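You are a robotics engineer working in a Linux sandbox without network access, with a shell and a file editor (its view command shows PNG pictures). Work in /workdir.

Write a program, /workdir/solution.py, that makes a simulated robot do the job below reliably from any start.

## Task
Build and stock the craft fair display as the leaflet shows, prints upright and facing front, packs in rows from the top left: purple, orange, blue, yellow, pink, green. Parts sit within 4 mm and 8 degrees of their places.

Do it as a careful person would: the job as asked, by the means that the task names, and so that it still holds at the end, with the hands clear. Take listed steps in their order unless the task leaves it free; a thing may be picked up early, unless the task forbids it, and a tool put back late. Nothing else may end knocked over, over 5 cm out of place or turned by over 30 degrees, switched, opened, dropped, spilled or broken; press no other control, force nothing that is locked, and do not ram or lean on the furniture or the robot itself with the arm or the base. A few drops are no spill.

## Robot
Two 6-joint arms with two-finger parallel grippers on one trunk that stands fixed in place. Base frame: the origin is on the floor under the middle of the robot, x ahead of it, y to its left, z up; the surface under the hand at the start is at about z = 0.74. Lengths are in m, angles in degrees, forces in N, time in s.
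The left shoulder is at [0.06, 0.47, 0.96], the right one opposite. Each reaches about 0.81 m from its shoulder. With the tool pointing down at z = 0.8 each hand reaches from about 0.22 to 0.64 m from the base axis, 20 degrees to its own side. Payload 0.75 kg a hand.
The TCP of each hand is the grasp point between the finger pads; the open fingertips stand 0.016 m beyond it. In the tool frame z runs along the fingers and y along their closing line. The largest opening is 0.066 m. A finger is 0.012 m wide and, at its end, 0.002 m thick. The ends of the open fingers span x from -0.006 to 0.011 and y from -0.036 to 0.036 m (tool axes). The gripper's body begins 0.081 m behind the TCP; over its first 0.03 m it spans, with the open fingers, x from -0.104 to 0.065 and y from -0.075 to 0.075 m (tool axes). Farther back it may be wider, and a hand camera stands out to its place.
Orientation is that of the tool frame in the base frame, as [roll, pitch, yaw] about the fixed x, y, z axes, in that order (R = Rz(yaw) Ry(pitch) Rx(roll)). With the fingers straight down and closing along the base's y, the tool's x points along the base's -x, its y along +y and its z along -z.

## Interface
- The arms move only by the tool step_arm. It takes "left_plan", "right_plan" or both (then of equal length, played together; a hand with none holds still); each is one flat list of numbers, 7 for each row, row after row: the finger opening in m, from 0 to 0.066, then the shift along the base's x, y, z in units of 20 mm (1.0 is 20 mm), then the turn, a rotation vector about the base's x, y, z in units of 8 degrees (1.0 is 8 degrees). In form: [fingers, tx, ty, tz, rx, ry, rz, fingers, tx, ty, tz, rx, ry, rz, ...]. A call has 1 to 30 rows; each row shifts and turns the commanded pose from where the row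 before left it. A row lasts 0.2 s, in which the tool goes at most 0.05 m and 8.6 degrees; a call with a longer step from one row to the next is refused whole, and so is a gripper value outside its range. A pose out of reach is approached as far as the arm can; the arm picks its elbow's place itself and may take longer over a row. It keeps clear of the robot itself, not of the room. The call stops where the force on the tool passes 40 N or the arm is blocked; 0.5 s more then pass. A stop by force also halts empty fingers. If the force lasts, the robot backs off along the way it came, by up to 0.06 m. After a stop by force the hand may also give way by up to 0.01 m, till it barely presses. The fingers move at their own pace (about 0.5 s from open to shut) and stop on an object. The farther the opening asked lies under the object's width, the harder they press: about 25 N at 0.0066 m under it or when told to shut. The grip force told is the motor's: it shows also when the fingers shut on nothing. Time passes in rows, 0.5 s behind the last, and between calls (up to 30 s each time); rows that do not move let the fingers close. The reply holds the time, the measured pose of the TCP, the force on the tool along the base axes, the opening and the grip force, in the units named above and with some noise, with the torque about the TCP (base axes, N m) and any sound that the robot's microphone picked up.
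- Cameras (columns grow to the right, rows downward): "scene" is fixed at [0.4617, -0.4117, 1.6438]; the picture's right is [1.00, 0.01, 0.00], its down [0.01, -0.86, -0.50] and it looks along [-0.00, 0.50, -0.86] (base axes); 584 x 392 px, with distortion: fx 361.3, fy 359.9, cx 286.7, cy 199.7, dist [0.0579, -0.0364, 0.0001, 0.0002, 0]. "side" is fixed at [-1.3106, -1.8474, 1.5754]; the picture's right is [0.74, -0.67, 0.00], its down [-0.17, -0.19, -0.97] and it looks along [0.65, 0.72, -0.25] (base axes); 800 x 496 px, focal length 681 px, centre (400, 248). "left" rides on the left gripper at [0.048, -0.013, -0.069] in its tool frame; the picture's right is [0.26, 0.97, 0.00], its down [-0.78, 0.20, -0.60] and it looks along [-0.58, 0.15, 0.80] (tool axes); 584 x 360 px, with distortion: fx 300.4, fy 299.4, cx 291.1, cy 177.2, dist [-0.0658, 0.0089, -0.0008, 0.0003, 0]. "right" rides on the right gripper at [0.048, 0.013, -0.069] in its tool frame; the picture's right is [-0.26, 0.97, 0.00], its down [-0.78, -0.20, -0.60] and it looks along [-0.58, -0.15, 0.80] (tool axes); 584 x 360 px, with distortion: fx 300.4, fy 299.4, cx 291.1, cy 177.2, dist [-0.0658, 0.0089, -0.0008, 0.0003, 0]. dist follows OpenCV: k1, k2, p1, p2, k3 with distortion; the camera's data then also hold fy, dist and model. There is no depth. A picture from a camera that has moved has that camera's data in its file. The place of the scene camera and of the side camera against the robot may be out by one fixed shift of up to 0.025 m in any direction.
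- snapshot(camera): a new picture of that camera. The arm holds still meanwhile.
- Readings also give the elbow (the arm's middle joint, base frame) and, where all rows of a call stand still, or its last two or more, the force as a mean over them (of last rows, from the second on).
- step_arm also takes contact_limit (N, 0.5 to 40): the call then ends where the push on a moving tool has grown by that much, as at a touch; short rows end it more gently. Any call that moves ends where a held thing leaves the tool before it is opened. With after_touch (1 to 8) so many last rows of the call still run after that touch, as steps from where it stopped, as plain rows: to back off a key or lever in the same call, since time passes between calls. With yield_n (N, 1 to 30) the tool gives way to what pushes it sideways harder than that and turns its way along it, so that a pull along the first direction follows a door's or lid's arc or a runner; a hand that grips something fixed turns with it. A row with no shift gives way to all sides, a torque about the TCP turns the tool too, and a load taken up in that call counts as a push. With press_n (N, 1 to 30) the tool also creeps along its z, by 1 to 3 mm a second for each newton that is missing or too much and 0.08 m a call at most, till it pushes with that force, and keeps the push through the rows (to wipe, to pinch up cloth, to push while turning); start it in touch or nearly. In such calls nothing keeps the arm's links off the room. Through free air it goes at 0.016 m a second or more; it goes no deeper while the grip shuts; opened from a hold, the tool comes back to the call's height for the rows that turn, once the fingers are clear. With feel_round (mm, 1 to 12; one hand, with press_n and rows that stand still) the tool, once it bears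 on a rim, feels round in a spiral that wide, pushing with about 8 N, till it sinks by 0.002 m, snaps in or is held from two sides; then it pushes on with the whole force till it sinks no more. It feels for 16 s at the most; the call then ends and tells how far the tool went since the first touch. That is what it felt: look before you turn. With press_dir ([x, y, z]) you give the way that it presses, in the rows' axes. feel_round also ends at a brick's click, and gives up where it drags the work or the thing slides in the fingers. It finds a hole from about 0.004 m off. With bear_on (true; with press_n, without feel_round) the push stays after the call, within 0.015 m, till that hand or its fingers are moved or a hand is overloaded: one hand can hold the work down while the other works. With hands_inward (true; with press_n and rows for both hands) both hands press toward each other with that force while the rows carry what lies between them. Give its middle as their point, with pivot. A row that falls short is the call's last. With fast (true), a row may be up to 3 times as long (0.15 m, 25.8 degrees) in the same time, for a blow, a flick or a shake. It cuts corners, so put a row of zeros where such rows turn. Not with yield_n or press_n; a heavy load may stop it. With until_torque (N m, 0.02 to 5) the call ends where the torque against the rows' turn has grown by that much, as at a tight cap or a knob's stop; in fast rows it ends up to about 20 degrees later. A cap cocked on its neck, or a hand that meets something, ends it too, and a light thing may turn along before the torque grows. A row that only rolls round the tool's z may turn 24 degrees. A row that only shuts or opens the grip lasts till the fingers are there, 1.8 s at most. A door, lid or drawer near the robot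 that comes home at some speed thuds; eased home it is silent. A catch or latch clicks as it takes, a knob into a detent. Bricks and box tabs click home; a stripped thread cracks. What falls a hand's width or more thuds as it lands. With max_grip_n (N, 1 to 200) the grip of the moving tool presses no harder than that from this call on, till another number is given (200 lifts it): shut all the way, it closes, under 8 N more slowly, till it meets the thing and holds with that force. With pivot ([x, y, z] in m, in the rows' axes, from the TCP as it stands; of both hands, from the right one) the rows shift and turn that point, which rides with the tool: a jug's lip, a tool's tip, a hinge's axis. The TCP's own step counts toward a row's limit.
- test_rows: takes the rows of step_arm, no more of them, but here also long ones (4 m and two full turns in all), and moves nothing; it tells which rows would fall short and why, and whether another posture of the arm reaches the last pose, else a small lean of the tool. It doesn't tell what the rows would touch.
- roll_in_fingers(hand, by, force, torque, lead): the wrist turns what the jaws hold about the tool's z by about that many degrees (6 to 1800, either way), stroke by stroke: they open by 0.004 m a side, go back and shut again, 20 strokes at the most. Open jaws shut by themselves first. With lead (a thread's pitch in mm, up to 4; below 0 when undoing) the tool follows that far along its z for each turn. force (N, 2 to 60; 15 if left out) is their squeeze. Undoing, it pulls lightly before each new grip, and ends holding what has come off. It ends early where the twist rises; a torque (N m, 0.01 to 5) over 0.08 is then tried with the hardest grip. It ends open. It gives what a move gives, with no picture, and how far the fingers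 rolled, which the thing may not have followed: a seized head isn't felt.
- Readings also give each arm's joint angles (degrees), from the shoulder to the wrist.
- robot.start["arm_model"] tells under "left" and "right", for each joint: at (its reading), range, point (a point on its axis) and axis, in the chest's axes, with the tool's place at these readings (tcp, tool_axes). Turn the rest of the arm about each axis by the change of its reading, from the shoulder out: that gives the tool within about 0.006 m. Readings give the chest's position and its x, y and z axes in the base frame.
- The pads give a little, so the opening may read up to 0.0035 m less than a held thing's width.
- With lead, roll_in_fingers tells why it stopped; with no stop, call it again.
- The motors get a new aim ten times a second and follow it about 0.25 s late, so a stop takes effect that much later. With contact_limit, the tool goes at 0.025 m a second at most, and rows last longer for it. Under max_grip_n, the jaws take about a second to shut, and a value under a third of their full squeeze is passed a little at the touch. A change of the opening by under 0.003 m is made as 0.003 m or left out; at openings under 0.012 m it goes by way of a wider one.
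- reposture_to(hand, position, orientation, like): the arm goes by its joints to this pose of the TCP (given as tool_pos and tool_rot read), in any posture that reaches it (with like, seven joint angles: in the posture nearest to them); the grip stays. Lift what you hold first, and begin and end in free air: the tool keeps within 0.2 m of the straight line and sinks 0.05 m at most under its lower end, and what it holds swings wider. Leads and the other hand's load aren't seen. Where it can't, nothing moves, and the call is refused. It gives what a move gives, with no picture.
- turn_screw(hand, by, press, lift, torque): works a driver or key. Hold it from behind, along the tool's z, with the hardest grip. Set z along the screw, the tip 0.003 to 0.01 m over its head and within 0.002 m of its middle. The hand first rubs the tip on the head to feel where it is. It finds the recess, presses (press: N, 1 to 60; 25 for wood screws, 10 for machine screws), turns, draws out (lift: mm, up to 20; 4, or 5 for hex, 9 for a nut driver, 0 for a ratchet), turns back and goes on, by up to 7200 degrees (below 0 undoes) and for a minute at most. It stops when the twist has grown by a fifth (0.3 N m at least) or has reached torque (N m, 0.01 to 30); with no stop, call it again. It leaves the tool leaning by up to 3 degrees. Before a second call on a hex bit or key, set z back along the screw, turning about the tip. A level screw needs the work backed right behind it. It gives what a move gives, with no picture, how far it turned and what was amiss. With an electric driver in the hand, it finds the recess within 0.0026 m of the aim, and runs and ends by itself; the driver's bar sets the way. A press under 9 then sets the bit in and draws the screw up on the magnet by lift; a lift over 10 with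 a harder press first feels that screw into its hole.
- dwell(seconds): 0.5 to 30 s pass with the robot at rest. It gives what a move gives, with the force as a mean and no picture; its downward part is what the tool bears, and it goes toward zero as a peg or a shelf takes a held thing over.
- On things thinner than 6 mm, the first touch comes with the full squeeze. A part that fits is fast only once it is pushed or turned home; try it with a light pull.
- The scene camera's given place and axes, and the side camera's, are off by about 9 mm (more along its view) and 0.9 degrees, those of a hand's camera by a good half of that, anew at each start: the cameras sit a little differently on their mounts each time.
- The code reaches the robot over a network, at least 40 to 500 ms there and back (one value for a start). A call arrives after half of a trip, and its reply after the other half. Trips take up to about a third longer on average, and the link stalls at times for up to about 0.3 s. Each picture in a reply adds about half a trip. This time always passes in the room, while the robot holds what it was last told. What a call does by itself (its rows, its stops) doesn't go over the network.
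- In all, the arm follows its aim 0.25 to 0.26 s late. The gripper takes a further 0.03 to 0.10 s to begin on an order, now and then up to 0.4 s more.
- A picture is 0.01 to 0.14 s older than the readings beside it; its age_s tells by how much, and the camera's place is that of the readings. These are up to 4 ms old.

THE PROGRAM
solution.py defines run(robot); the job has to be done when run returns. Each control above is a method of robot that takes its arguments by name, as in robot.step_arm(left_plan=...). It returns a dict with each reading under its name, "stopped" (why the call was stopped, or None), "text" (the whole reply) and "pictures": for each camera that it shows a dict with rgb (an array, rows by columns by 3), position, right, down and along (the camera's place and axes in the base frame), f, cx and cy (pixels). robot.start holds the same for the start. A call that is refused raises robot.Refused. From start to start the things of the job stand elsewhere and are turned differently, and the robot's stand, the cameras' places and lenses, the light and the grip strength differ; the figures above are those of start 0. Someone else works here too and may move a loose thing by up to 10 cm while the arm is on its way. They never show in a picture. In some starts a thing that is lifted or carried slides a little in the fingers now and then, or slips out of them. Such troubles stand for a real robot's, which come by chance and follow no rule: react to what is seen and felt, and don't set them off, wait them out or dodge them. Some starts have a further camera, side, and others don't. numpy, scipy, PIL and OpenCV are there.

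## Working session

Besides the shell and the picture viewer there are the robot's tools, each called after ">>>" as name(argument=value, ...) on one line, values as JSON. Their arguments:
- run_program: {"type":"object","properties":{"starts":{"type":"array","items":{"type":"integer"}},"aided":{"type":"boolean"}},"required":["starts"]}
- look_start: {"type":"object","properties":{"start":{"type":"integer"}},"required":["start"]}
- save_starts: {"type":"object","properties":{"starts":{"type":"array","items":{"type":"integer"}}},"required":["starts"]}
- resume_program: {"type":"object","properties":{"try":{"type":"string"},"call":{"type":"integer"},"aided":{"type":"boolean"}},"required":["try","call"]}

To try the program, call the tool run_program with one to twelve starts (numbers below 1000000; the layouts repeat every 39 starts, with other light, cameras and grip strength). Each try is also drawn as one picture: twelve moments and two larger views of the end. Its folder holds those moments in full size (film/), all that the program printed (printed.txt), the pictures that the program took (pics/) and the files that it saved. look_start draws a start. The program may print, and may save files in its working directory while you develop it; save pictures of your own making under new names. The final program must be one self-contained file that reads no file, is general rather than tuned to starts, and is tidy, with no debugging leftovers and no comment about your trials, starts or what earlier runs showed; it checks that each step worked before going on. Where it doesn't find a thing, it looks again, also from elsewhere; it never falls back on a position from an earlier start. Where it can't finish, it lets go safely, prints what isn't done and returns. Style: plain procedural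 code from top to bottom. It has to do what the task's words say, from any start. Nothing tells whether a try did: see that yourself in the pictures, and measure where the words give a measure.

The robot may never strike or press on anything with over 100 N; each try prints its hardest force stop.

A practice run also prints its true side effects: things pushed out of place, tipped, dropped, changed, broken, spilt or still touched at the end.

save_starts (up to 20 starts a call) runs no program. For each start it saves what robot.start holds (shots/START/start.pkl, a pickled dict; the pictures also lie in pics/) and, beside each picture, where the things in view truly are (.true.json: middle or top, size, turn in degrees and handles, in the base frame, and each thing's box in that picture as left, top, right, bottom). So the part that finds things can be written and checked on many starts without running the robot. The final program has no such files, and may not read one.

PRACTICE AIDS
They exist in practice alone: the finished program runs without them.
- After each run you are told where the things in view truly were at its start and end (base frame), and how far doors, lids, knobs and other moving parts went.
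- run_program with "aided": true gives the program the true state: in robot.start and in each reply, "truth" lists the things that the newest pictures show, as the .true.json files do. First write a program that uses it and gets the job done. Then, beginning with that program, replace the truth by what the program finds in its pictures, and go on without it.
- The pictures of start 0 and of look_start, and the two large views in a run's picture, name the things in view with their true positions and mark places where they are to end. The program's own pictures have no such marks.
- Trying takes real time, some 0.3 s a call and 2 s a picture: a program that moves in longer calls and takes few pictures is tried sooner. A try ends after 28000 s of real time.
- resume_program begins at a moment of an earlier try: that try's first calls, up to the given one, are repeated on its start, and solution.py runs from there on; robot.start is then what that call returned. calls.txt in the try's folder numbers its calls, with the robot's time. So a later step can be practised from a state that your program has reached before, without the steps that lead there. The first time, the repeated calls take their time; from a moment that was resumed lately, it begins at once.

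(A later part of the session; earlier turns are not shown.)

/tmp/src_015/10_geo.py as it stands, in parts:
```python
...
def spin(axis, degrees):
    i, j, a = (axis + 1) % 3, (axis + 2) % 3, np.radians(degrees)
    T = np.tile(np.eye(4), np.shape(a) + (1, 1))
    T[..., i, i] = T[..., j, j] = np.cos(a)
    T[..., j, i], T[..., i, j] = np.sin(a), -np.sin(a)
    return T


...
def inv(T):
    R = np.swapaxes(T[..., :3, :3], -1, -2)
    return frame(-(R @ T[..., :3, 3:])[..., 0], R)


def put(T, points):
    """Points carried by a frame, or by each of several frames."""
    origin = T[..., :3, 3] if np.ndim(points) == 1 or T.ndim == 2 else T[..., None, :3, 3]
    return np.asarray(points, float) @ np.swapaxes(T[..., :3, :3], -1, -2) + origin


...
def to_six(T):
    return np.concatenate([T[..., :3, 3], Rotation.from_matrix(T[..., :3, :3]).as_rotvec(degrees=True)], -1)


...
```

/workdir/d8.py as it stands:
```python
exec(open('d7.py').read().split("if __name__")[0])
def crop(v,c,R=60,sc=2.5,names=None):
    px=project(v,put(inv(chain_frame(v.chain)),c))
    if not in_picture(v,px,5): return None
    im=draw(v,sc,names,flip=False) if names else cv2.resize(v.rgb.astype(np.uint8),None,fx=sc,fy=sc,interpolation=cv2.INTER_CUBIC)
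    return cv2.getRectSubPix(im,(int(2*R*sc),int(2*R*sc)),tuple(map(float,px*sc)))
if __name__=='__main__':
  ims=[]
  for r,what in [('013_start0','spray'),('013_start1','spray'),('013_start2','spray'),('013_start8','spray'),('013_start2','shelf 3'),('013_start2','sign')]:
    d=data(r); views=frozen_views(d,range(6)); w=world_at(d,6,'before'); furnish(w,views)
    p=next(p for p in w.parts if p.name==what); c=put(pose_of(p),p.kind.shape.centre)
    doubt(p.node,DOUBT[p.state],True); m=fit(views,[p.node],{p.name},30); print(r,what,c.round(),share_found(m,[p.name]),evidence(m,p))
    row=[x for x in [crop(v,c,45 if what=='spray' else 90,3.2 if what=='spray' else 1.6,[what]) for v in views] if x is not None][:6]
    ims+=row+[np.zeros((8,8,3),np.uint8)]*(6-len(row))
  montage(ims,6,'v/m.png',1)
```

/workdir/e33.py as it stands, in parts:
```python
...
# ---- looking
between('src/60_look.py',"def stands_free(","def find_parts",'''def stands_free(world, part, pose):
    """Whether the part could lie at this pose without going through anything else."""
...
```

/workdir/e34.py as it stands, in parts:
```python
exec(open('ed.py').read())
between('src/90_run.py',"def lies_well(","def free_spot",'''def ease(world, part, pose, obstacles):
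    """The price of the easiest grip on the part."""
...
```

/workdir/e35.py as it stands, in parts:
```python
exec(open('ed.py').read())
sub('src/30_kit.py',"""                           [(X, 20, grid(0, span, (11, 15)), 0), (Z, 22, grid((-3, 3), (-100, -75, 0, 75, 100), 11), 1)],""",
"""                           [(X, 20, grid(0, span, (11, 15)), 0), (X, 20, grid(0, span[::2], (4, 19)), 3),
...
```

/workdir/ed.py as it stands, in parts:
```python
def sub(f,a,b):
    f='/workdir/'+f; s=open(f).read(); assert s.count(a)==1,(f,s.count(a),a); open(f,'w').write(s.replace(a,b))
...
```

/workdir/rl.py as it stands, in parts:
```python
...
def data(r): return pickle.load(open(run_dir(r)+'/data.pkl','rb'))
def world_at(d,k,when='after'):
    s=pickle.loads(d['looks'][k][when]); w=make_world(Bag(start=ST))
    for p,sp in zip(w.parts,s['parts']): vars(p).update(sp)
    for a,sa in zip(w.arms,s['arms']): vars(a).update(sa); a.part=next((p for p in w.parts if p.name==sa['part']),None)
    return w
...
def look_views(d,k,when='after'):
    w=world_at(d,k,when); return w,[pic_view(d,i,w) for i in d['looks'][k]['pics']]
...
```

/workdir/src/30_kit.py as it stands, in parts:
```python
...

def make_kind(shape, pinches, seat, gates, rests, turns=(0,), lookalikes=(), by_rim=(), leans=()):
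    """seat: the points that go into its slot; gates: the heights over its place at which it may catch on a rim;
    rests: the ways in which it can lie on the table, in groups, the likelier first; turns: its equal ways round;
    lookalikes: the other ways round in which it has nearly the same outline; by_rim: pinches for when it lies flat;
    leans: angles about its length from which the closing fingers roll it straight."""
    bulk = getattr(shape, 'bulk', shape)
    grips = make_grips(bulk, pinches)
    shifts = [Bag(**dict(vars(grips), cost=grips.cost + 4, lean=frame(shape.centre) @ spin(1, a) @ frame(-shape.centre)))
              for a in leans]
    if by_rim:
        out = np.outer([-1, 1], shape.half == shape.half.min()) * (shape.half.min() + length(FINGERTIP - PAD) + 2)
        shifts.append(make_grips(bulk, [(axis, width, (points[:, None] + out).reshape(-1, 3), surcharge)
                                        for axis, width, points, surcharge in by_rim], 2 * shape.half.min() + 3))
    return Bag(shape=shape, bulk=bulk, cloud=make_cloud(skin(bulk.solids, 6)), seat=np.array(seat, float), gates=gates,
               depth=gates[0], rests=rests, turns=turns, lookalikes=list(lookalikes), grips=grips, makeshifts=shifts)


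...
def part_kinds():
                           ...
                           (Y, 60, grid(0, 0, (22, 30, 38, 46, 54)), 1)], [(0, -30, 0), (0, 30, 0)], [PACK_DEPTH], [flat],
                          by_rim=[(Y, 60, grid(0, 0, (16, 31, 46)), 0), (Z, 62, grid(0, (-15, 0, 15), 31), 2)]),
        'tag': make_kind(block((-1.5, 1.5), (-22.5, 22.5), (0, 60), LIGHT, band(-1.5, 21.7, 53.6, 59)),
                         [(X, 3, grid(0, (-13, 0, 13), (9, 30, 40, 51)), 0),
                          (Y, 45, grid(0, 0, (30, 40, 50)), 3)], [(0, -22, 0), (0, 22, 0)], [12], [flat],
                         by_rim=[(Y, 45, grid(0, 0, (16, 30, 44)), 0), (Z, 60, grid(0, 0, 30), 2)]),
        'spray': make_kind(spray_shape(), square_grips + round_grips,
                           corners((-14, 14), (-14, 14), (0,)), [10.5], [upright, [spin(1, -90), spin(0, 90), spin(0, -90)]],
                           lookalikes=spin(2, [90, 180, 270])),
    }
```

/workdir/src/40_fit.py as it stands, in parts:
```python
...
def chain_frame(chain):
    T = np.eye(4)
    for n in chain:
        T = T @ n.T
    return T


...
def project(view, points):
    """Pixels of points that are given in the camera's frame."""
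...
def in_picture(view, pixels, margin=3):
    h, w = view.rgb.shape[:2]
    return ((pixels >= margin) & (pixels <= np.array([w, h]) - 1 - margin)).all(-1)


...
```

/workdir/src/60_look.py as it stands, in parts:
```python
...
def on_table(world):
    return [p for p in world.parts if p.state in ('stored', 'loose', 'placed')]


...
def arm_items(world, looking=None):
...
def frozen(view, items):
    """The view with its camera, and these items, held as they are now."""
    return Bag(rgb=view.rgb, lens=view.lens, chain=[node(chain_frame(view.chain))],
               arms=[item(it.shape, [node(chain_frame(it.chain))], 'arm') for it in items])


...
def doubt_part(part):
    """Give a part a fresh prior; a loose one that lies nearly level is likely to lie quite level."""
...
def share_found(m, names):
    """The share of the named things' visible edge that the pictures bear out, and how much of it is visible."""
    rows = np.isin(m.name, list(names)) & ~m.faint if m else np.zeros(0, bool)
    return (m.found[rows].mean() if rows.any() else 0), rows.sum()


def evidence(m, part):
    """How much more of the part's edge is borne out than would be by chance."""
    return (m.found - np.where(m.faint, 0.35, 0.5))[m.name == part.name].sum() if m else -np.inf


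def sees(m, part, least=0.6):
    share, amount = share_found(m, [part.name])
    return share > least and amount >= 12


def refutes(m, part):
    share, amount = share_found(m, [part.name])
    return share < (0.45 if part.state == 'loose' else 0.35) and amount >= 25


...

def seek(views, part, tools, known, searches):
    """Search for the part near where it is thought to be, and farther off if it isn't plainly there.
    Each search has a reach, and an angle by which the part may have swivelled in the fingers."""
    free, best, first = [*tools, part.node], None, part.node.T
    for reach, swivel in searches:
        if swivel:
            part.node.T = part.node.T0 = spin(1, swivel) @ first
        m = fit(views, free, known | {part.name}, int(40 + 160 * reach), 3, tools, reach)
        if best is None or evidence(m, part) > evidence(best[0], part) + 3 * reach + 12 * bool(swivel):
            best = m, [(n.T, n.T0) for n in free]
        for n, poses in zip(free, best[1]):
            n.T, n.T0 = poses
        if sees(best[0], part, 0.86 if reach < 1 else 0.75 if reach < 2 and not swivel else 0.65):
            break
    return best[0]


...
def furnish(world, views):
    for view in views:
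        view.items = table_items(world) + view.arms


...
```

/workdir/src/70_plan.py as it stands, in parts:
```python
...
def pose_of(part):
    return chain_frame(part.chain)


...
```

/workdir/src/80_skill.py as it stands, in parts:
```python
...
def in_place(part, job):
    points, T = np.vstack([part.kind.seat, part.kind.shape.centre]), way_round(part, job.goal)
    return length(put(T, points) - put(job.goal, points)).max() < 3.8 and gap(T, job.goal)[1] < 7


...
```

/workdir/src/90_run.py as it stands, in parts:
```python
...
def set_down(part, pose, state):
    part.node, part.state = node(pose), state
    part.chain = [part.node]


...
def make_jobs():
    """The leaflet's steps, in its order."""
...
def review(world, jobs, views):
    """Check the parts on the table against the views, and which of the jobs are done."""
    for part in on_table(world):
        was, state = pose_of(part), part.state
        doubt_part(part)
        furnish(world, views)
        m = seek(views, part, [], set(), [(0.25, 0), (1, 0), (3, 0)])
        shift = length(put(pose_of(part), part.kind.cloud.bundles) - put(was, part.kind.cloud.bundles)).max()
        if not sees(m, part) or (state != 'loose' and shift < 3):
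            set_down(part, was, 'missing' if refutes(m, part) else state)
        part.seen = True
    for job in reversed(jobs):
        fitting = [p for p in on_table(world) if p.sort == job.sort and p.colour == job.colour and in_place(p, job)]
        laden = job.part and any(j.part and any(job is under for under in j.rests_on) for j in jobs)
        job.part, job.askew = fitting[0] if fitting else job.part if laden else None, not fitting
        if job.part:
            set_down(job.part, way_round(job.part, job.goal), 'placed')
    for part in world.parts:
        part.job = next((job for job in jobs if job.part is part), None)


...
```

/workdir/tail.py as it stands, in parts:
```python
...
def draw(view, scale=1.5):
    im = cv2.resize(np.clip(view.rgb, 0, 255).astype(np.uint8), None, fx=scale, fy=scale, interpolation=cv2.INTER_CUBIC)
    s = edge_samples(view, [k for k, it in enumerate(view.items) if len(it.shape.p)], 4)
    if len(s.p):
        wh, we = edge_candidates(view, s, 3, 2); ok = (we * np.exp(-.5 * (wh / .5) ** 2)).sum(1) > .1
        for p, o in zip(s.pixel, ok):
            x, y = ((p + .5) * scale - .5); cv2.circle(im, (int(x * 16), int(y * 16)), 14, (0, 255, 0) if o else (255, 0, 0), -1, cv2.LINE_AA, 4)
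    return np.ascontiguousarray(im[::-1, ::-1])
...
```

```bash
cd /workdir && awk '$1>=141 && $1<=156' runs/017_start29/log.txt | grep "play n" | cut -c1-220; echo; awk '$1>=288 && $1<=355' runs/017_start34/log.txt | grep -E "play n|PUT_IN" | cut -c1-200; OMP_NUM_THREADS=1 python rl.py 017_start34 '[30,38]' 2 1.3
```

```text
 141.5     play n58 l 26 at [-36.1  94.7 188.7] miss [0.9 0.1 2.1] dq [ 0.15 -0.04 -0.13  0.7   0.38 -0.59] w 66.0 F [ 4.6 -4.2 -5.3]
 141.5     play n58 r 6 at [  4.3 -83.7 118.2] miss [-1.2  1.3 -1.3] dq [ 0.25  0.34 -0.27 -0.43  0.21  0.51] w 5.1 F [-5.5 -9.   0.6]
 144.3     play n61 r 4 at [  7.1 -87.2 100.6] miss [ 1.8 -2.2  0.1] dq [-0.29  0.07 -0.36  0.59  0.38 -0.65] w 5.1 F [-3.3 -3.4  1.8]
 145.7     play n62 r 2 at [  5.1 -84.6  95.9] miss [-0.2  0.5  1.4] dq [-0.   -0.09 -0.16  0.28  0.11 -0.12] w 5.1 F [-0.4 -0.7  1.1]
 147.4     play n63 r 4 at [  5.7 -84.   85.4] miss [0.3 1.  2.9] dq [ 0.07 -0.24  0.1  -0.4  -0.16 -0.13] w 5.1 F [-1.  -0.2  5.7]
 149.0     play n64 r 3 at [  4.9 -82.   84.7] miss [-0.4  3.   8.2] dq [ 0.31 -0.66  0.17 -0.91 -0.09 -0.28] w 5.2 F [ -9.5 -11.4  10.4]
 151.6     play n67 r 2 at [  5.3 -85.   77.7] miss [1.1 0.2 6. ] dq [-0.03 -0.7   0.47 -0.48 -0.25 -0.13] w 5.1 F [ 6.8 10.1 -1.6]
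 153.1     play n68 r 2 at [  5.3 -84.8  78. ] miss [-0.   0.2  0.3] dq [-0.01 -0.06  0.07  0.01 -0.11 -0.01] w 18.1 F [ 0.4  2.4 -1.4]
 155.1     play n69 r 5 at [-31.1 -85.5 113.3] miss [-0.6  0.6  0.5] dq [ 0.07 -0.35  0.76 -0.63 -0.73  0.4 ] w 18.1 F [ 5.1  9.8 -3.8]

 290.4     play n137 l 3 at [ 27.2   9.2 118.3] miss [-0.5 -0.3 -2.2] dq [ 0.11  0.01  0.32 -0.21 -0.26 -0.18] w 19.2 F [-0.5 -0.6 -3.9]
 295.8     play n140 l 3 at [ 28.1   8.7 105.4] miss [-0.   0.7 -7.5] dq [-0.04  0.96 -0.58 -0.07  0.16  0.1 ] w 19.2 F [-8.   5.4  0.4]
 296.9     play n141 l 1 at [ 28.3   8.8 109.1] miss [0.2 0.8 2.2] dq [-0.06 -0.37  0.31 -0.04 -0.    0.1 ] w 19.2 F [-0.9 -0.1 -4.5]
 298.6     play n142 l 4 at [ 28.1   6.2 100.9] miss [-0.  -1.8  6.1] dq [ 0.16 -1.18  1.31  0.11 -0.95 -0.52] w 19.2 F [-11.    7.5   4.4]
 300.0     play n143 l 2 at [ 28.1   6.1 101. ] miss [ 0.3 -3.5  6.1] dq [ 0.21 -0.51  0.06  0.24 -0.43 -0.4 ] w 19.2 F [10.9 -5.8  6.6]
 302.8     play n144 l 9 at [ 27.7   9.4 101.3] miss [ 0.1 -1.6  6.4] dq [ 0.02 -0.66  0.29  0.41 -0.17 -0.43] w 19.2 F [-13.6   6.9   2.7]
 304.2     play n145 l 2 at [ 27.3   8.6 101.4] miss [-0.4 -1.5  6.5] dq [ 0.03 -0.88  0.7   0.45 -0.32 -0.44] w 19.2 F [-1.4  1.6  3.6]
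 307.0     play n146 l 9 at [ 27.9   9.5 100.7] miss [-0.3 -0.4  5.9] dq [ 0.01 -1.23  1.46  0.27 -0.72 -0.51] w 19.2 F [-13.1   7.5   0.6]
 311.1     play n149 l 3 at [ 27.    9.8 123.9] miss [-0.8  0.4  3.6] dq [-0.01 -1.04  1.43  0.14 -0.58 -0.46] w 19.2 F [ 8.3 -5.2 -2.6]
 315.6     play n152 l 3 at [ 28.5   6.8 109.3] miss [ 0.1 -0.1 -3.4] dq [-0.04  0.38 -0.09  0.19 -0.13 -0.07] w 19.2 F [ 5.  -2.6  1.7]
 316.7     play n153 l 1 at [ 28.6   7.9 107.1] miss [0.2 0.9 0.3] dq [-0.05  0.28 -0.69 -0.19  0.6   0.26] w 19.2 F [ 3.2 -1.7 -2.7]
 317.9     play n154 l 1 at [ 28.8   6.7 109. ] miss [ 0.4 -0.2  3.3] dq [ 0.01 -0.31  0.02 -0.07  0.   -0.12] w 19.2 F [10.1 -5.2 -3. ]
 319.7     play n155 l 4 at [ 29.4   3.3 101.1] miss [ 1.  -3.6  6.3] dq [ 0.2  -0.14 -0.72  0.14 -0.11 -0.14] w 19.2 F [-4.1  2.1  8. ]
 321.2     play n156 l 3 at [ 28.4   8.6 101.5] miss [ 1.  -1.3  6.8] dq [ 0.07 -1.18  1.23  0.14 -1.02 -0.59] w 19.2 F [17.  -8.7 -0.2]
 324.0     play n157 l 9 at [ 28.4   6.5 100.9] miss [ 1.3 -2.2  6.1] dq [ 0.14 -0.57  0.1  -0.03 -0.49 -0.2 ] w 19.2 F [-11.4   6.7   4.5]
 325.3     play n158 l 2 at [ 28.2   6.3 100.9] miss [ 1.3 -2.9  6.1] dq [ 0.15 -0.15 -0.69  0.06 -0.06 -0.14] w 19.2 F [ 4.7 -3.2  8.1]
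 328.1     play n159 l 9 at [ 27.7   6.2 100.9] miss [ 1.  -3.6  6.1] dq [ 0.24  0.41 -1.88 -0.16  0.73  0.4 ] w 19.2 F [-12.5   6.3   2.7]
 331.8     play n162 l 3 at [ 27.7   5.3 119. ] miss [ 0.2 -0.9 -0.8] dq [ 0.03  0.85 -1.52  0.02  0.75  0.68] w 19.2 F [ 0.9 -0.7 -4.8]
 337.2     play n165 l 3 at [ 29.3   5.6 113.9] miss [ 0.9 -1.8  1.1] dq [ 0.08  0.08 -0.26  0.13 -0.35 -0.44] w 19.2 F [ 1.2 -0.2  1.6]
 338.5     play n166 l 2 at [ 26.8   7.6 101.3] miss [-1.6  0.2 -5.4] dq [ 0.07 -0.21  1.4   0.12 -0.81 -0.18] w 19.2 F [ 5.9 -2.9  0.4]
 339.8     play n167 l 2 at [ 28.8   6.3 108.9] miss [ 0.4 -1.1  3.2] dq [ 0.02  1.06 -2.71 -0.09  1.64  0.84] w 19.2 F [-12.3   6.8  -0.8]
 341.6     play n168 l 4 at [ 29.    6.9 101.4] miss [ 0.6 -0.5  6.7] dq [-0.   -1.02  0.88  0.11 -0.47 -0.3 ] w 19.2 F [12.8 -6.2 -0.4]
 343.0     play n169 l 2 at [ 28.5   7.7 101. ] miss [ 0.7 -0.2  6.3] dq [ 0.07 -1.76  2.39 -0.06 -1.63 -1.07] w 19.2 F [-11.9   6.1   5.4]
 345.7     play n170 l 9 at [ 27.3  10.  101. ] miss [0.1 2.2 6.2] dq [-0.11 -2.17  3.17  0.06 -1.6  -1.21] w 19.2 F [-12.5   5.5   3.3]
 347.1     play n171 l 2 at [ 27.5   4.  101.1] miss [-0.3 -1.8  6.4] dq [ 0.19 -1.18  1.23 -0.04 -0.8  -0.59] w 19.2 F [-13.2   7.5   3. ]
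 349.9     play n172 l 9 at [ 27.3   8.8 100.3] miss [-0.9  0.2  5.6] dq [ 0.09 -1.67  2.27 -0.08 -1.09 -0.7 ] w 19.2 F [-12.9   6.7   2.7]
 353.9     play n175 l 3 at [ 25.8  11.6 120.6] miss [-1.6  2.6  1.1] dq [ 0.01 -1.82  3.27 -0.24 -1.51 -0.57] w 19.2 F [ 0.2  0.  -4.3]
```

View /workdir/v/m.png

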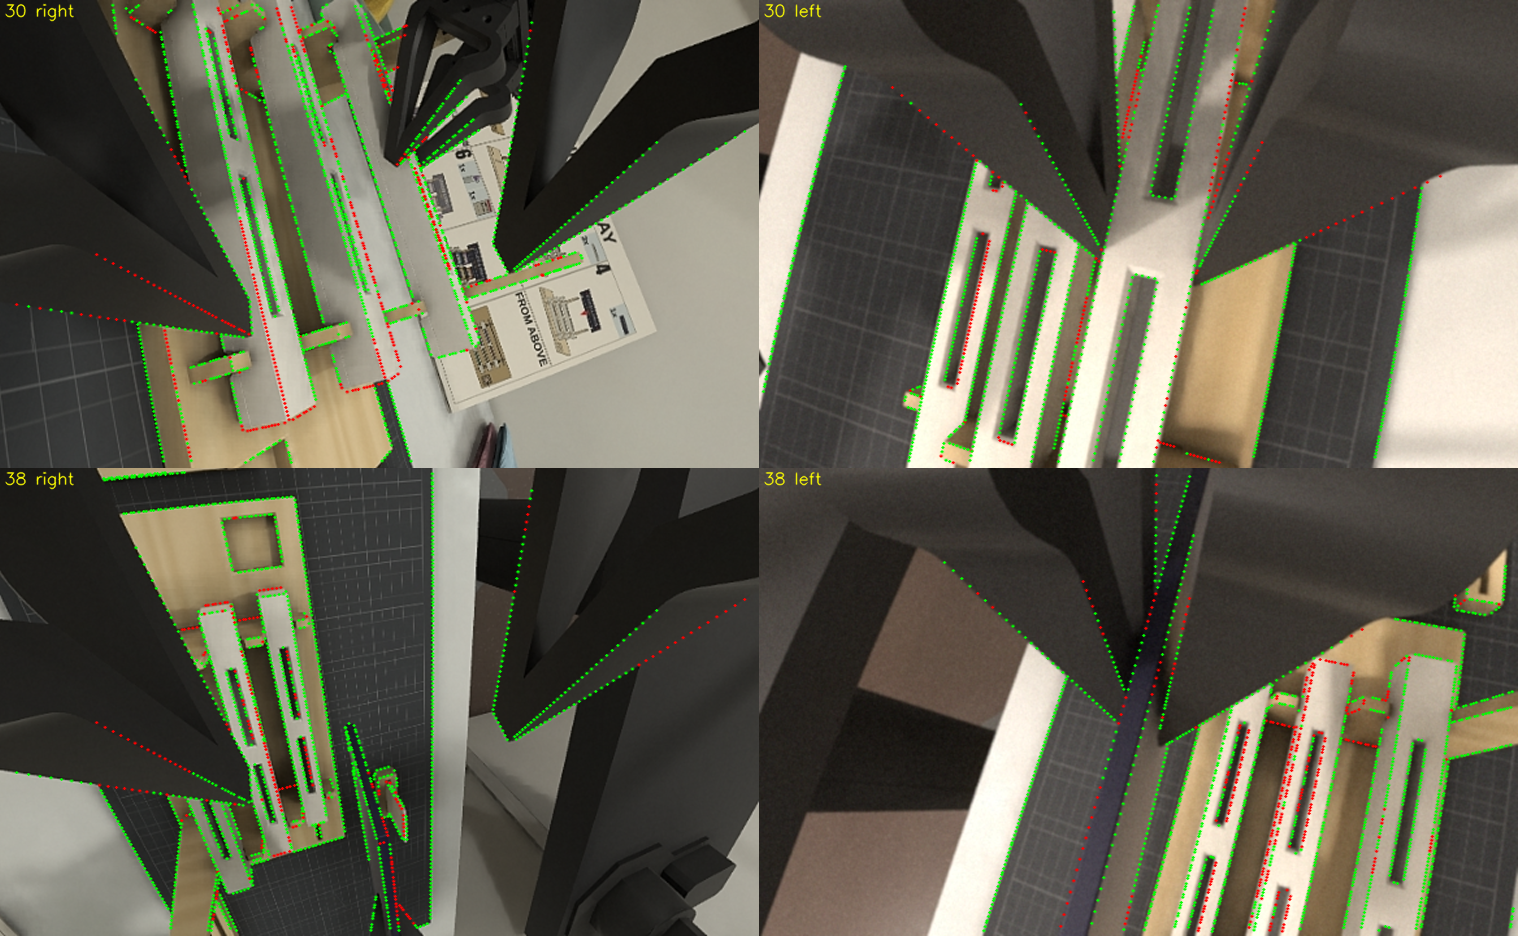

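```bash
cd /workdir && cat d22.py; cat d11.py; cat ed.py; cat rr.py
```

```text
exec(open('d10.py').read().split("if __name__=='__main__':\n  ims=[]\n  for r in sys")[0])
ims=[]
for r in ['016_start21','017_start60']:
    d=data(r); views=first_views(d); w=make_world(Bag(start=ST))
    for a,b in zip(w.arms,world_at(d,3).arms): a.first_base=b.first_base
    survey(w,views); p=next(p for p in w.parts if p.name=='spray'); c=np.array([195,-241,17.])
    for rest in p.kind.rests[1]:
        G=spray_guesses(w,views,p.kind,rest,2); F=sorted([try_pose(w,views,p,g) for g in G],key=lambda f:-f[0]); print(len(G),[(round(f[0]),f[1],stands_free(w,p,f[2]),f[2][:3,3].round()) for f in F[:2]])
    T=frame(c,turn(Z,180))@spin(1,-90)@frame((-7.7,0,-51))
    e,ok,T2,_=try_pose(w,views,p,T); p.state='loose'; furnish(w,views); m=fit(views,[p.node],{p.name},0); print(e,ok,to_six(inv(T)@T2),share_found(m,[p.name]))
    row=[x for x in [crop(v,c,50,3.3,['spray']) for v in views] if x is not None][:8]; ims+=row+[np.zeros((8,8,3),np.uint8)]*(-len(row)%4)
montage(ims,4,'v/m.png',1)
exec(open('d10.py').read().split("if __name__=='__main__':\n  ims=[]\n  for r in sys")[0])
for r in sys.argv[1:]:
    r=os.path.basename(r); d=data(r); s=int(r.split('start')[1]); views=first_views(d); w=make_world(Bag(start=ST)); jobs=make_jobs()
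    for a,b in zip(w.arms,world_at(d,3).arms): a.first_base=b.first_base
    _try=try_pose; seen=[]
    def try_pose(*a,**k):
        o=_try(*a,**k); seen.append((a[2].name,round(max(o[0],-99)),o[1])); return o
    t=time.time(); review(w,jobs,views); t1=time.time(); find_parts(w,views,jobs); t2=time.time(); tell_colours(w,views); try_pose=_try
    print(r,len(views),'views %.1f s'%(t2-t1),[p.colour for p in w.parts if p.sort=='pack']==['purple','green','yellow','orange','pink','blue'],min(colour_votes(views,p).max().round(2).item() for p in w.parts if p.sort=='pack'),*[[e if ok else -abs(e) for e,ok in sorted([(e,int(ok)) for n,e,ok in seen if n==k])[::-1][:3]] for k in ("shelf 1","shelf 2","shelf 3","spray")])
    tr=things_of(s); out=[]
    for p in w.parts:
        if p.state=='missing': out+=['MISSING '+p.name]
        elif p.state=='loose':
            c=put(pose_of(p),p.kind.bulk.centre); n,tc,yaw,tilt=min(tr,key=lambda t:length(t[1]-c)); R=pose_of(p)[:3,:3]
            y=np.degrees(np.arctan2(R[1,0],R[0,0])) if p.sort=='spray' else np.degrees(np.arctan2(R[1,1],R[0,1])); per=360 if p.sort=='spray' else 180
            out+=['%s %.1f y%.0f t%.0f/%s'%(p.sort,length(c-tc),(y-yaw+per/2)%per-per/2,np.degrees(np.arccos(R[2,2])),tilt)]
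    print('     ',' | '.join(out))
def sub(f,a,b):
    f='/workdir/'+f; s=open(f).read(); assert s.count(a)==1,(f,s.count(a),a); open(f,'w').write(s.replace(a,b))
def between(f,a,b,new):
    f='/workdir/'+f; s=open(f).read(); i=s.index(a); j=s.index(b,i+1) if b else len(s); open(f,'w').write(s[:i]+new+s[j:])
# re-run logged looks offline with the present code: python rr.py 'runs/015*' sort [state]
exec(open('/workdir/rl.py').read())
def relook(d,k,tries=30):
    L=d['looks'][k]; w=world_at(d,k,'before'); vs={}
    for i in L['pics']: v=pic_view(d,i,w); vs[v.arm.name]=v
    def hv(world,arm):
        v=vs[arm.name]; take_pose(arm,arm.shoulder@links(arm.side,v.q)[-1]); return v
    globals()['hand_view']=hv
    parts=[next(p for p in w.parts if p.name==n) for n in L['parts']]; arms=[w.arms[n=='right'] for n in L['arms']]
    wa=world_at(d,k); touching=[a for a,b in zip(w.arms,wa.arms) if a.part and a.name in L['arms'] and len(a.fixes)==len(b.fixes)]
    m=look(w,arms,parts,tries,touching)
    return w,wa,parts,m,list(vs.values())
if __name__=='__main__' and sys.argv[0].endswith('rr.py'):
    S=[];t0=time.process_time()
    for r in sorted(glob.glob(sys.argv[1])):
        d=pickle.load(open(r+'/data.pkl','rb')); n=0
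        for k,L in enumerate(d['looks']):
            if not L['parts'] or not L['parts'][0].startswith(sys.argv[2]): continue
            st=next(p['state'] for p in pickle.loads(L['before'])['parts'] if p['name']==L['parts'][0])
            if len(sys.argv)>3 and st not in sys.argv[3]: continue
            n+=1
            if n>30: break
            w,wa,parts,m,vs=relook(d,k); p=parts[0]; old=next(q for q in wa.parts if q.name==p.name); sh=share_found(m,[p.name])
            diff=to_six(inv(pose_of(old))@pose_of(p)); S.append(sh[0]); slip=to_six(p.node.T) if st=='held' else 0*diff
            if length(diff[:3])>1.5 or length(diff[3:])>2 or sh[0]<0.66 or np.abs(slip).max()>2.5: print(r[5:],k,p.name,st,'%.2f/%d'%sh,'new-old',diff.round(1),'slip',slip.round(1),flush=True)
    print(len(S),np.percentile(S,[0,5,25,50]),'%.0fs'%(time.process_time()-t0))
```

```bash
cd /workdir && awk '$1>=840' runs/017_start24/log.txt | grep -v "play n" | cut -c1-200; grep -E "shelf" runs/017_start24/log.txt | grep placed | grep -E "at \[ *-4[0-9]" | cut -c1-150
```

```text
 841.0   look#67 n361 0.2s known 1.00/167 l [ 0.5 -0.  -0.5  0.  -0.   0. ]
 841.0        tag stored 0.89/44 at [-130.   130.     2.    -0.     0.1   -0.1] moved [-0.  -0.  -0.  -0.   0.1 -0.1]
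 850.3 PUT_IN left lean0 sink0 w3 p[ 0 -1 40] a[ 0.   -0.5  -0.87] c[ 0.   -0.87  0.5 ] to [-48. 141.   2.] real 1573
 850.3   SHORT right 1.1
 860.0   look#68 n369 0.6s known 0.87/772 r [ 0.6 -0.7  0.1  0.  -0.1  0. ] l [ 0.2 -0.4  0.1  0.  -0.   0. ]
 860.0        tag held 0.97/118 at [-47.1 143.9  67.7   0.6  -0.3   0.1] moved [ 0.5 -0.1  0.1  0.3 -0.2 -0.1] slip [-0.7 -0.  -0.4  0.1 -0.3  0.2]
 869.4   look#69 n375 0.5s known 0.87/598 r [ 0.3 -0.4  0.  -0.  -0.   0. ] l [ 0.2 -0.  -0.3  0.  -0.   0.1]
 869.4        tag held 0.89/92 at [-47.7 140.    1.8   0.    0.2  -0. ] moved [-0.2 -0.2  0.2 -0.   0.2 -0.1] slip [-0.6  0.  -0.2 -0.1 -0.2  0. ]
 875.5   look#70 n379 0.4s known 0.88/609 r [ 0.2 -0.3 -0.1 -0.  -0.1  0. ] l [ 0.   0.  -0.2 -0.1 -0.   0. ]
 875.5        tag placed 0.87/119 at [-47.5 140.    1.8   0.1  -0.1  -0.1] moved [ 0.2 -0.   0.1  0.1 -0.3 -0.1]
 875.5 GET_CLEAR  real 1627
 875.5 TAKE_STOCK
 881.2   look#71 n381 0.2s known 0.83/521 l [-0.2 -0.3 -0.4 -0.   0.  -0. ]
 881.2   look#72 n382 0.3s known 0.86/606 r [ 0.5 -0.5  0.4  0.  -0.  -0. ]
 888.5   look#73 n384 0.2s known 0.82/790 l [-0.1  0.5 -0.4 -0.  -0.  -0. ]
 888.5   look#74 n385 0.2s known 0.85/881 r [-0.8  0.1 -0.6  0.   0.1  0. ]
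 894.6   look#75 n387 0.2s known 0.81/814 l [-0.2 -0.2  0.5  0.  -0.  -0.1]
 894.6   look#76 n388 0.2s known 0.93/774 r [ 0.   0.  -0.4 -0.1  0.  -0. ]
 899.5   look#77 n390 0.2s known 0.92/770 r [-0.3 -0.3 -0.2 -0.   0.1  0. ]
 899.5   stock 12s []
 899.5 GET_CLEAR  real 1675
 913.5 left errors [-0.39 -0.22 -0.2  -0.08 -0.1  -0.03 -0.03 -0.3  -0.32  0.19  0.47  4.13  0.   -0.06 -0.03  0.06 -0.2   0.  ] mount [-0.42 -0.    5.65  0.2   0.04  0.43] board [496.75  55.71 752.51
 913.5 right errors [-0.52  0.37  0.03  0.15 -0.11  0.03 -0.55  0.27  0.44  3.64 -0.81  5.03 -0.    0.02  0.01 -0.24 -0.08  0.  ] mount [-1.65 -0.91 -0.93  0.1  -0.04  0.01] board [488.24  62.69 742.3
 226.2        shelf 2 placed 0.96/220 at [-48.   -0.6  21.3  -0.1   0.3  -0.2] moved [ 0.1 -1.   0.5 -0.1  0.5  0. ] [   0. -103. -103. -103.]
 721.4        shelf 2 placed 0.99/222 at [-47.8  -0.2  20.7   0.1  -0.    0. ] moved [ 0.2  0.5 -0.6  0.2 -0.4  0.3]
 732.3        shelf 2 placed 0.92/149 at [-47.7  -0.1  20.5   0.   -0.1   0. ] moved [ 0.1  0.  -0.2 -0.1 -0.1 -0. ]
 738.8        shelf 2 placed 0.98/193 at [-47.5  -0.5  20.5   0.1  -0.2   0.2] moved [ 0.2 -0.4  0.1  0.1 -0.1  0.2]
 762.6        shelf 2 placed 0.97/133 at [-47.7  -0.2  20.6  -0.   -0.4   0. ] moved [-0.2  0.3  0.  -0.2 -0.2 -0.2]
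 775.6        shelf 2 placed 0.97/126 at [-47.4  -0.3  20.4  -0.1  -0.3  -0. ] moved [ 0.2 -0.1 -0.2 -0.1  0.1 -0. ]
 782.5        shelf 2 placed 0.94/144 at [-47.4   0.1  20.4  -0.2  -0.4  -0.1] moved [ 0.   0.4  0.  -0.1 -0.1 -0.1]
```

```bash
cd /workdir && head -30 d10.py | cut -c1-260; cat > st.py <<'EOF'
# helpers to redo take_stock offline
exec(open('/workdir/rl.py').read())
def views_of(d,ks):
    out=[]
    for k in ks:
        w,vs=look_views(d,k); out+=[frozen(v,arm_items(w,v.arm)) for v in vs]
    return out
def jobs_for(w):
    jobs=make_jobs()
    for j in jobs:
        f=[p for p in on_table(w) if p.sort==j.sort and p.colour==j.colour and in_place(p,j)]
        if f: j.part=f[0]; f[0].job=j
    return jobs
def crop(v,c,r,scale,names=None):
    pc=put(inv(chain_frame(v.chain)),c); px=project(v,pc)
    if pc[2]<20 or not in_picture(v,px): return None
    R=r*v.lens[0]/pc[2]; im=draw(v,scale,names,flip=False); x0,y0=np.maximum(px-R,0)*scale; x1,y1=(px+R)*scale
    return cv2.resize(im[int(y0):int(y1),int(x0):int(x1)],(380,380))
EOF
cat > d23.py <<'EOF'
exec(open('st.py').read())
d=data('017_start24'); w=world_at(d,70); jobs=jobs_for(w)
for ks in (range(71,75),range(71,78)):
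  w=world_at(d,70); jobs=jobs_for(w); views=views_of(d,ks)
  for part in on_table(w):
    was=pose_of(part); doubt_part(part); furnish(w,views); m=seek(views,part,[],set(),[(0.25,0),(1,0),(3,0)])
    print(part.name,'%.2f/%d'%share_found(m,[part.name]),to_six(inv(was)@pose_of(part)).round(1)); set_down(part,was,part.state)
  review(w,jobs,views); print([(j.name,j.askew) for j in jobs if j.askew])
EOF
OMP_NUM_THREADS=1 python d23.py
```

```text
exec(open('d8.py').read().split("if __name__=='__main__':\n  ims")[0])
def base_of(s):
    for f in glob.glob(f'/workdir/shots/{s%39}/pics/*.true.json'):
        t=json.load(open(f)); t=t if isinstance(t,list) else t.get('things',t)
        for x in t:
            if x['name']=='display base': return np.array(x['centre'])*1000-[0,0,7]
def things_of(s):
    out={}
    for f in glob.glob(f'/workdir/shots/{s%39}/pics/*.true.json'):
        t=json.load(open(f)); t=t if isinstance(t,list) else t.get('things',t)
        for x in t: out[x['name'],tuple(x['centre'])]=x
    return truth_parts(list(out.values()),base_of(s))
def first_views(d):
    return frozen_views(d,[k for k,l in enumerate(d['looks']) if not l['parts'] and all(not m['parts'] for m in d['looks'][:k])])
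if __name__=='__main__':
  ims=[]
  for r in sys.argv[1:]:
    d=data(r); views=first_views(d); w=make_world(Bag(start=ST)); s=int(r.split('start')[1])
    for a,b in zip(w.arms,world_at(d,3).arms): a.first_base=b.first_base
    n,c,yaw,tilt=[t for t in things_of(s) if 'spray' in t[0]][0]
    p=next(p for p in w.parts if p.name=='spray'); T=frame(c*[1,1,0]-Z*.8,turn(Z,yaw))@frame((-7.7,0,0))
    furnish(w,views); [survey_view(v) for v in views]
    G=spray_guesses(w,views,p.kind,np.eye(4),2); print(r,T[:3,3],yaw,[g[:3,3] for g in G[::16]])
    e,ok,T2,_=try_pose(w,views,p,T); p.state='loose'; furnish(w,views); m=fit(views,[p.node],{p.name},0); print(e,ok,to_six(inv(T)@T2),share_found(m,['spray']))
    row=[x for x in [crop(v,put(T2,50*Z),45,3,['spray']) for v in views] if x is not None][:6]
    ims+=row+[np.zeros((8,8,3),np.uint8)]*(6-len(row))
  montage(ims,6,'v/m.png',1)
side 1 0.79/111 [ 0.   0.  -0.3 -0.4  0.4  0.1]
side 2 0.66/62 [ 0.4  0.3 -0.3 -0.1 -0.  -0.3]
pack 1 0.81/16 [-0.1 -0.1 -0.   0.3 -0.6  0.1]
pack 2 0.76/42 [-0.2 -0.2 -0.1  0.4  0.5 -0.2]
pack 3 0.72/39 [-0.2 -0.  -0.   0.   0.2 -0.4]
pack 4 0.90/70 [ 0.4  0.4  0.  -0.2 -0.6 -0.1]
pack 5 0.58/50 [-0.  -0.1  0.1  0.3 -0.1  0. ]
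pack 6 0.69/54 [-0.4  0.2 -0.1 -0.1  0.3 -0.3]
shelf 1 0.88/186 [-0.4  0.3  0.6 -0.4  1.  -0.1]
shelf 2 0.69/126 [-0.4  0.1  0.3  0.3  1.2  0.2]
shelf 3 0.89/166 [ 0.3  0.6  0.3 -0.2 -1.  -0.1]
sign 0.77/65 [ 0.2  0.2 -0.3 -0.6 -3.  -0.3]
spray 0.77/112 [-0.1 -0.1 -0.   0.   0.1 -0. ]
tag 0.90/40 [-0.2  0.1  0.1 -0.2 -0.   0.2]
[]
side 1 0.69/169 [ 0.1  0.1 -0.3 -0.1 -0.  -0. ]
side 2 0.72/125 [ 0.4  0.2 -0.4 -0.1 -0.1 -0.2]
pack 1 0.90/90 [ 0.8 -0.4 -0.2  0.8 -1.2  0.3]
pack 2 0.86/103 [-0.2  0.1 -0.2  0.5  0.5 -0.1]
pack 3 0.85/121 [-0.6  0.1 -0.1  0.   0.5 -0.1]
pack 4 0.90/141 [ 0.7  0.3  0.2 -0.1 -1.  -0.3]
pack 5 0.59/59 [-0.1 -0.2  0.   0.4 -0.1 -0. ]
pack 6 0.77/111 [-0.5  0.2 -0.1 -0.2  0.3 -0. ]
shelf 1 0.94/430 [-0.9  0.2  0.7 -0.4  2.6 -0.1]
shelf 2 0.80/307 [-3.2 -0.1  0.8  0.1  8.5  0.2]
shelf 3 0.80/433 [ 0.6  0.5  0.1 -0.3 -1.6 -0.1]
sign 0.80/273 [-0.4  0.1  0.2 -0.4 -0.  -0.2]
spray 0.74/164 [ 0.1  0.1  0.   0.1 -0.  -0.2]
tag 0.89/88 [-0.3 -0.1  0.  -0.   0.1  0.3]
[('bottom shelf', True)]
```

```bash
cd /workdir && for r in runs/*; do [ -f $r/log.txt ] && awk -v r=$r '/PICK_UP/{n++; t=$1} /HAND_OVER/{h++} /left the tool/{print r, "pick#" n, "handovers", h, "t", $1, "since pick", $1-t; }' $r/log.txt; done; ls runs | wc -l; grep -l "done 14" runs/*/printed.txt | wc -l; awk '$1>=40 && $1<=130' runs/017_start77/log.txt | grep -v "play n" | cut -c1-200 | grep -vE "look#"
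```

```text
runs/015_start3 pick#3 handovers 1 t 145.8 since pick 26.5
runs/015_start7 pick#5 handovers 6 t 232.8 since pick 53.2
runs/016_start21 pick#1 handovers 1 t 86.9 since pick 26.8
runs/016_start23 pick#3 handovers 1 t 157.9 since pick 18.7
runs/016_start23 pick#5 handovers 1 t 211.6 since pick 13.9
runs/017_start20 pick#3 handovers 1 t 166.6 since pick 24.8
runs/017_start77 pick#1 handovers 1 t 64.6 since pick 41.2
57
27
  52.4        side 2 stored 0.83/157 at [  14.9 -253.     3.    -0.1    0.1   -0.1] moved [-0.1 -0.  -0.  -0.1  0.1 -0.1]
  52.4        spray loose 0.00/0 at [-117.9 -233.     0.3   -0.2    0.    10.8] moved [0. 0. 0. 0. 0. 0.]
  60.0 HAND_OVER lean0 sink0 w6 p[-26   0  42] a[ 0.87  0.   -0.5 ] c[-0.5   0.   -0.87] at [-33. -49.  97.  23. -16. -17.] real 214
  60.0   SHORT right 3.5
  64.6   STOPPED stopped in row 16 (right hand): the held thing left the tool; the commanded pose is now the measured one clock: 64.6
  64.6   TEXT heard: thud
  64.6 SETBACK in hand_over the side 2 has slipped out
  64.6 SETBACK in do_job the side 2 has slipped out
  64.6 GET_CLEAR  real 221
  64.6 TAKE_STOCK
  71.0   stock 7s [('pack 1', 'stored', 'purple'), ('pack 2', 'stored', 'green'), ('pack 3', 'stored', 'yellow'), ('pack 4', 'stored', 'orange'), ('pack 5', 'stored', 'pink'), ('pack 6', 'stored', 'bl
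  71.0         side 2 loose [ -11.5 -122.2   15.8] [-88.   89.4 124.7]
  71.0         shelf 1 loose [-130.1  336.     1.8] [ -4.1  -0.2 142. ]
  71.0         shelf 2 loose [-175.   115.4    0.4] [ -5.6  -0.1 174.5]
  71.0         shelf 3 loose [133.6 256.4  -0.5] [-12.5   2.5 169.3]
  71.0         spray loose [-117.9 -232.2    0.1] [ 0.   0.4 10.3]
  71.0 DO_JOB left side real 238
  71.0 PICK_UP side 1 right cost 14.7 lean0 sink0 w6 p[10  0 66] a[ 0.  0. -1.] c[-1.  0. -0.] real 240
  82.3        side 1 stored 0.87/158 at [  14.9 -205.     2.9   -0.1    0.1   -0. ] moved [-0.1  0.  -0.1 -0.1  0.1 -0. ]
  82.3        side 2 loose 0.87/97 at [ -11.8 -122.4   16.4   86.6   28.4   28.9] moved [-0.4  0.6 -0.  -0.1 -0.1 -0.3]
  82.3        spray loose 0.00/0 at [-117.9 -232.2    0.1    0.4    0.1   10.3] moved [0. 0. 0. 0. 0. 0.]
  91.5 HAND_OVER lean0 sink0 w6 p[-26   0  42] a[ 0.87  0.   -0.5 ] c[-0.5   0.   -0.87] at [-106.  -70.  101.   11.   -6.  -14.] real 262
 100.4        side 1 held 0.84/142 at [-107.7  -70.3  100.9   11.8   -4.2  -14.2] moved [-1.1  0.  -1.3  0.3  1.2 -0.5] slip [-0.6 -0.3  1.8 -0.4  1.1  0.4]
 111.0 PUT_IN left lean0 sink0 w6 p[-26   0  42] a[ 0.87  0.   -0.5 ] c[-0.5   0.   -0.87] to [ 0. 85.  3.] real 290
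 111.0   SHORT left 7.2
 120.7        REFUTED shelf 3 loose 0.30/53
 120.7        side 1 held 0.70/224 at [ 2.1 83.3 44.4 -0.3 -1.1  0.4] moved [ 0.6 -0.1  0.  -0.1 -1.2  0.4] slip [ 0.2  0.   1.1 -0.2 -1.4  0. ]
 128.3        side 1 held 0.81/196 at [ 0.8 86.5  2.6  0.3 -0.1 -0.1] moved [ 0.2  1.2 -0.1 -0.   0.2 -0.2] slip [ 0.4 -0.   0.8 -0.2 -1.1  0.2]
```

```bash
cd /workdir && cat > e1.py <<'EOF'
exec(open('ed.py').read())
sub('src/60_look.py','''    return (m.found - np.where(m.faint, 0.35, 0.5))[m.name == part.name].sum() if m else -np.inf''',
'''    return (m.found - np.where(m.faint, 0.35, 0.5) * part.kind.clarity)[m.name == part.name].sum() if m else -np.inf''')
sub('src/60_look.py','''    return share > least and amount >= 12''','''    return share > least * part.kind.clarity and amount >= 12''')
sub('src/60_look.py','''    return share < (0.45 if part.state == 'loose' else 0.35) and amount >= 25''','''    return share < (0.45 if part.state == 'loose' else 0.35) * part.kind.clarity and amount >= 25''')
sub('src/30_kit.py','''lookalikes=(), by_rim=(), leans=()):''','''lookalikes=(), by_rim=(), leans=(), clarity=1):''')
sub('src/30_kit.py','''    leans: angles about its length from which the closing fingers roll it straight."""''','''    leans: angles about its length from which the closing fingers roll it straight;
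    clarity: how much of its outline shows, beside that of a thing that isn't see-through."""''')
sub('src/30_kit.py','''lookalikes=list(lookalikes), grips=grips, makeshifts=shifts)''','''lookalikes=list(lookalikes), grips=grips, makeshifts=shifts,
               clarity=clarity)''')
sub('src/30_kit.py','''lookalikes=spin(2, [90, 180, 270])),''','''lookalikes=spin(2, [90, 180, 270]), clarity=0.8),''')
sub('src/60_look.py','''        if sees(best[0], part, 0.86 if reach < 1 else 0.75 if reach < 2 and not swivel else 0.65):
            break''','''        if sees(best[0], part, (plain if reach < 1 else min(plain, 0.75) if reach < 2 and not swivel else 0.65) / part.kind.clarity):
            break''')
sub('src/60_look.py','''def seek(views, part, tools, known, searches):''','''def seek(views, part, tools, known, searches, plain=0.86):''')
sub('src/90_run.py','''[(0.25, 0), (1, 0), (3, 0)])''','''[(0.25, 0), (1, 0), (3, 0)], 0.86 if state == 'loose' else 0.62)''')
EOF
python e1.py && OMP_NUM_THREADS=1 python d22.py && OMP_NUM_THREADS=1 python d11.py runs/017_start60 runs/016_start21 runs/017_start12 runs/017_start24 runs/017_start66 runs/017_start77; cat build.py
```

```text
16 [(69, np.True_, True, array([ 145., -242.,    9.])), (-12, np.False_, True, array([ 311., -243.,    8.]))]
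16 [(50, np.True_, True, array([ 145., -242.,   10.])), (-21, np.False_, True, array([ 312., -247.,    8.]))]
16 [(44, np.True_, True, array([ 145., -242.,    9.])), (-21, np.False_, True, array([ 311., -240.,    7.]))]
75.2 True [-0.07  1.    0.72  0.81 -1.07 -0.99] (np.float64(0.6065573770491803), np.int64(305))
16 [(31, np.True_, True, array([ 145., -241.,    8.])), (-35, np.False_, True, array([ 312., -238.,    9.]))]
16 [(21, np.False_, True, array([ 145., -241.,    8.])), (-45, np.False_, True, array([ 262., -169.,    9.]))]
16 [(7, np.False_, True, array([ 145., -241.,    8.])), (-29, np.False_, True, array([ 311., -232.,   12.]))]
35.599999999999994 True [-1.46  0.15  1.12  1.02  0.1   2.76] (np.float64(0.5638766519823789), np.int64(227))
017_start60 14 views 38.4 s True 0.6 [574, 529, 521] [529, 521, 338] [521, 338, 250] [31, -21, -7]
      shelf 0.1 y-0 t0/0 | shelf 0.5 y-0 t1/0 | shelf 0.4 y0 t0/0 | spray 1.3 y-92 t90/90
016_start21 14 views 39.0 s True 0.64 [569, 497, 463] [497, 463, 315] [463, 284, 283] [69, 50, 44]
      shelf 0.7 y-0 t0/0 | shelf 0.4 y0 t1/0 | shelf 0.4 y0 t1/0 | spray 0.9 y41 t91/90
017_start12 7 views 26.1 s True 0.66 [351, 286, 277] [286, 277, 175] [277, 174, 161] [64, 64, 63]
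      shelf 0.9 y0 t0/0 | shelf 0.3 y-0 t1/0 | shelf 0.4 y-0 t1/0 | spray 0.5 y-1 t0/0
017_start24 7 views 23.5 s True 0.7 [325, 220, 211] [220, 142, 140] [134, 51, -41] [49, 48, 48]
      shelf 0.3 y0 t0/0 | shelf 0.5 y-0 t1/0 | shelf 0.8 y0 t2/0 | spray 1.2 y-0 t0/0
017_start66 7 views 24.3 s True 0.52 [283, 193, 179] [193, 162, 89] [162, -46, 36] [81, 79, 79]
      shelf 0.2 y0 t0/0 | shelf 0.3 y-0 t0/0 | shelf 0.4 y-1 t13/14 | spray 1.1 y-1 t0/0
017_start77 7 views 25.8 s True 0.69 [288, 273, 164] [272, 159, 125] [64, -43, -31] [88, 87, 84]
      shelf 1.1 y-0 t2/0 | shelf 0.3 y0 t1/0 | shelf 0.8 y0 t12/14 | spray 1.1 y-1 t0/0
import sys,glob
s=''.join(open(f).read() for f in sorted(glob.glob('/workdir/src/*.py')))
if len(sys.argv)>1:
    s+=open('/workdir/tail.py').read()+'JOB_LIMIT = 99\n'+'\n'.join(sys.argv[2:])+'\n'
open('/workdir/solution.py','w').write(s); compile(s,'solution.py','exec'); print(len(s.split('\n')),'lines')
```

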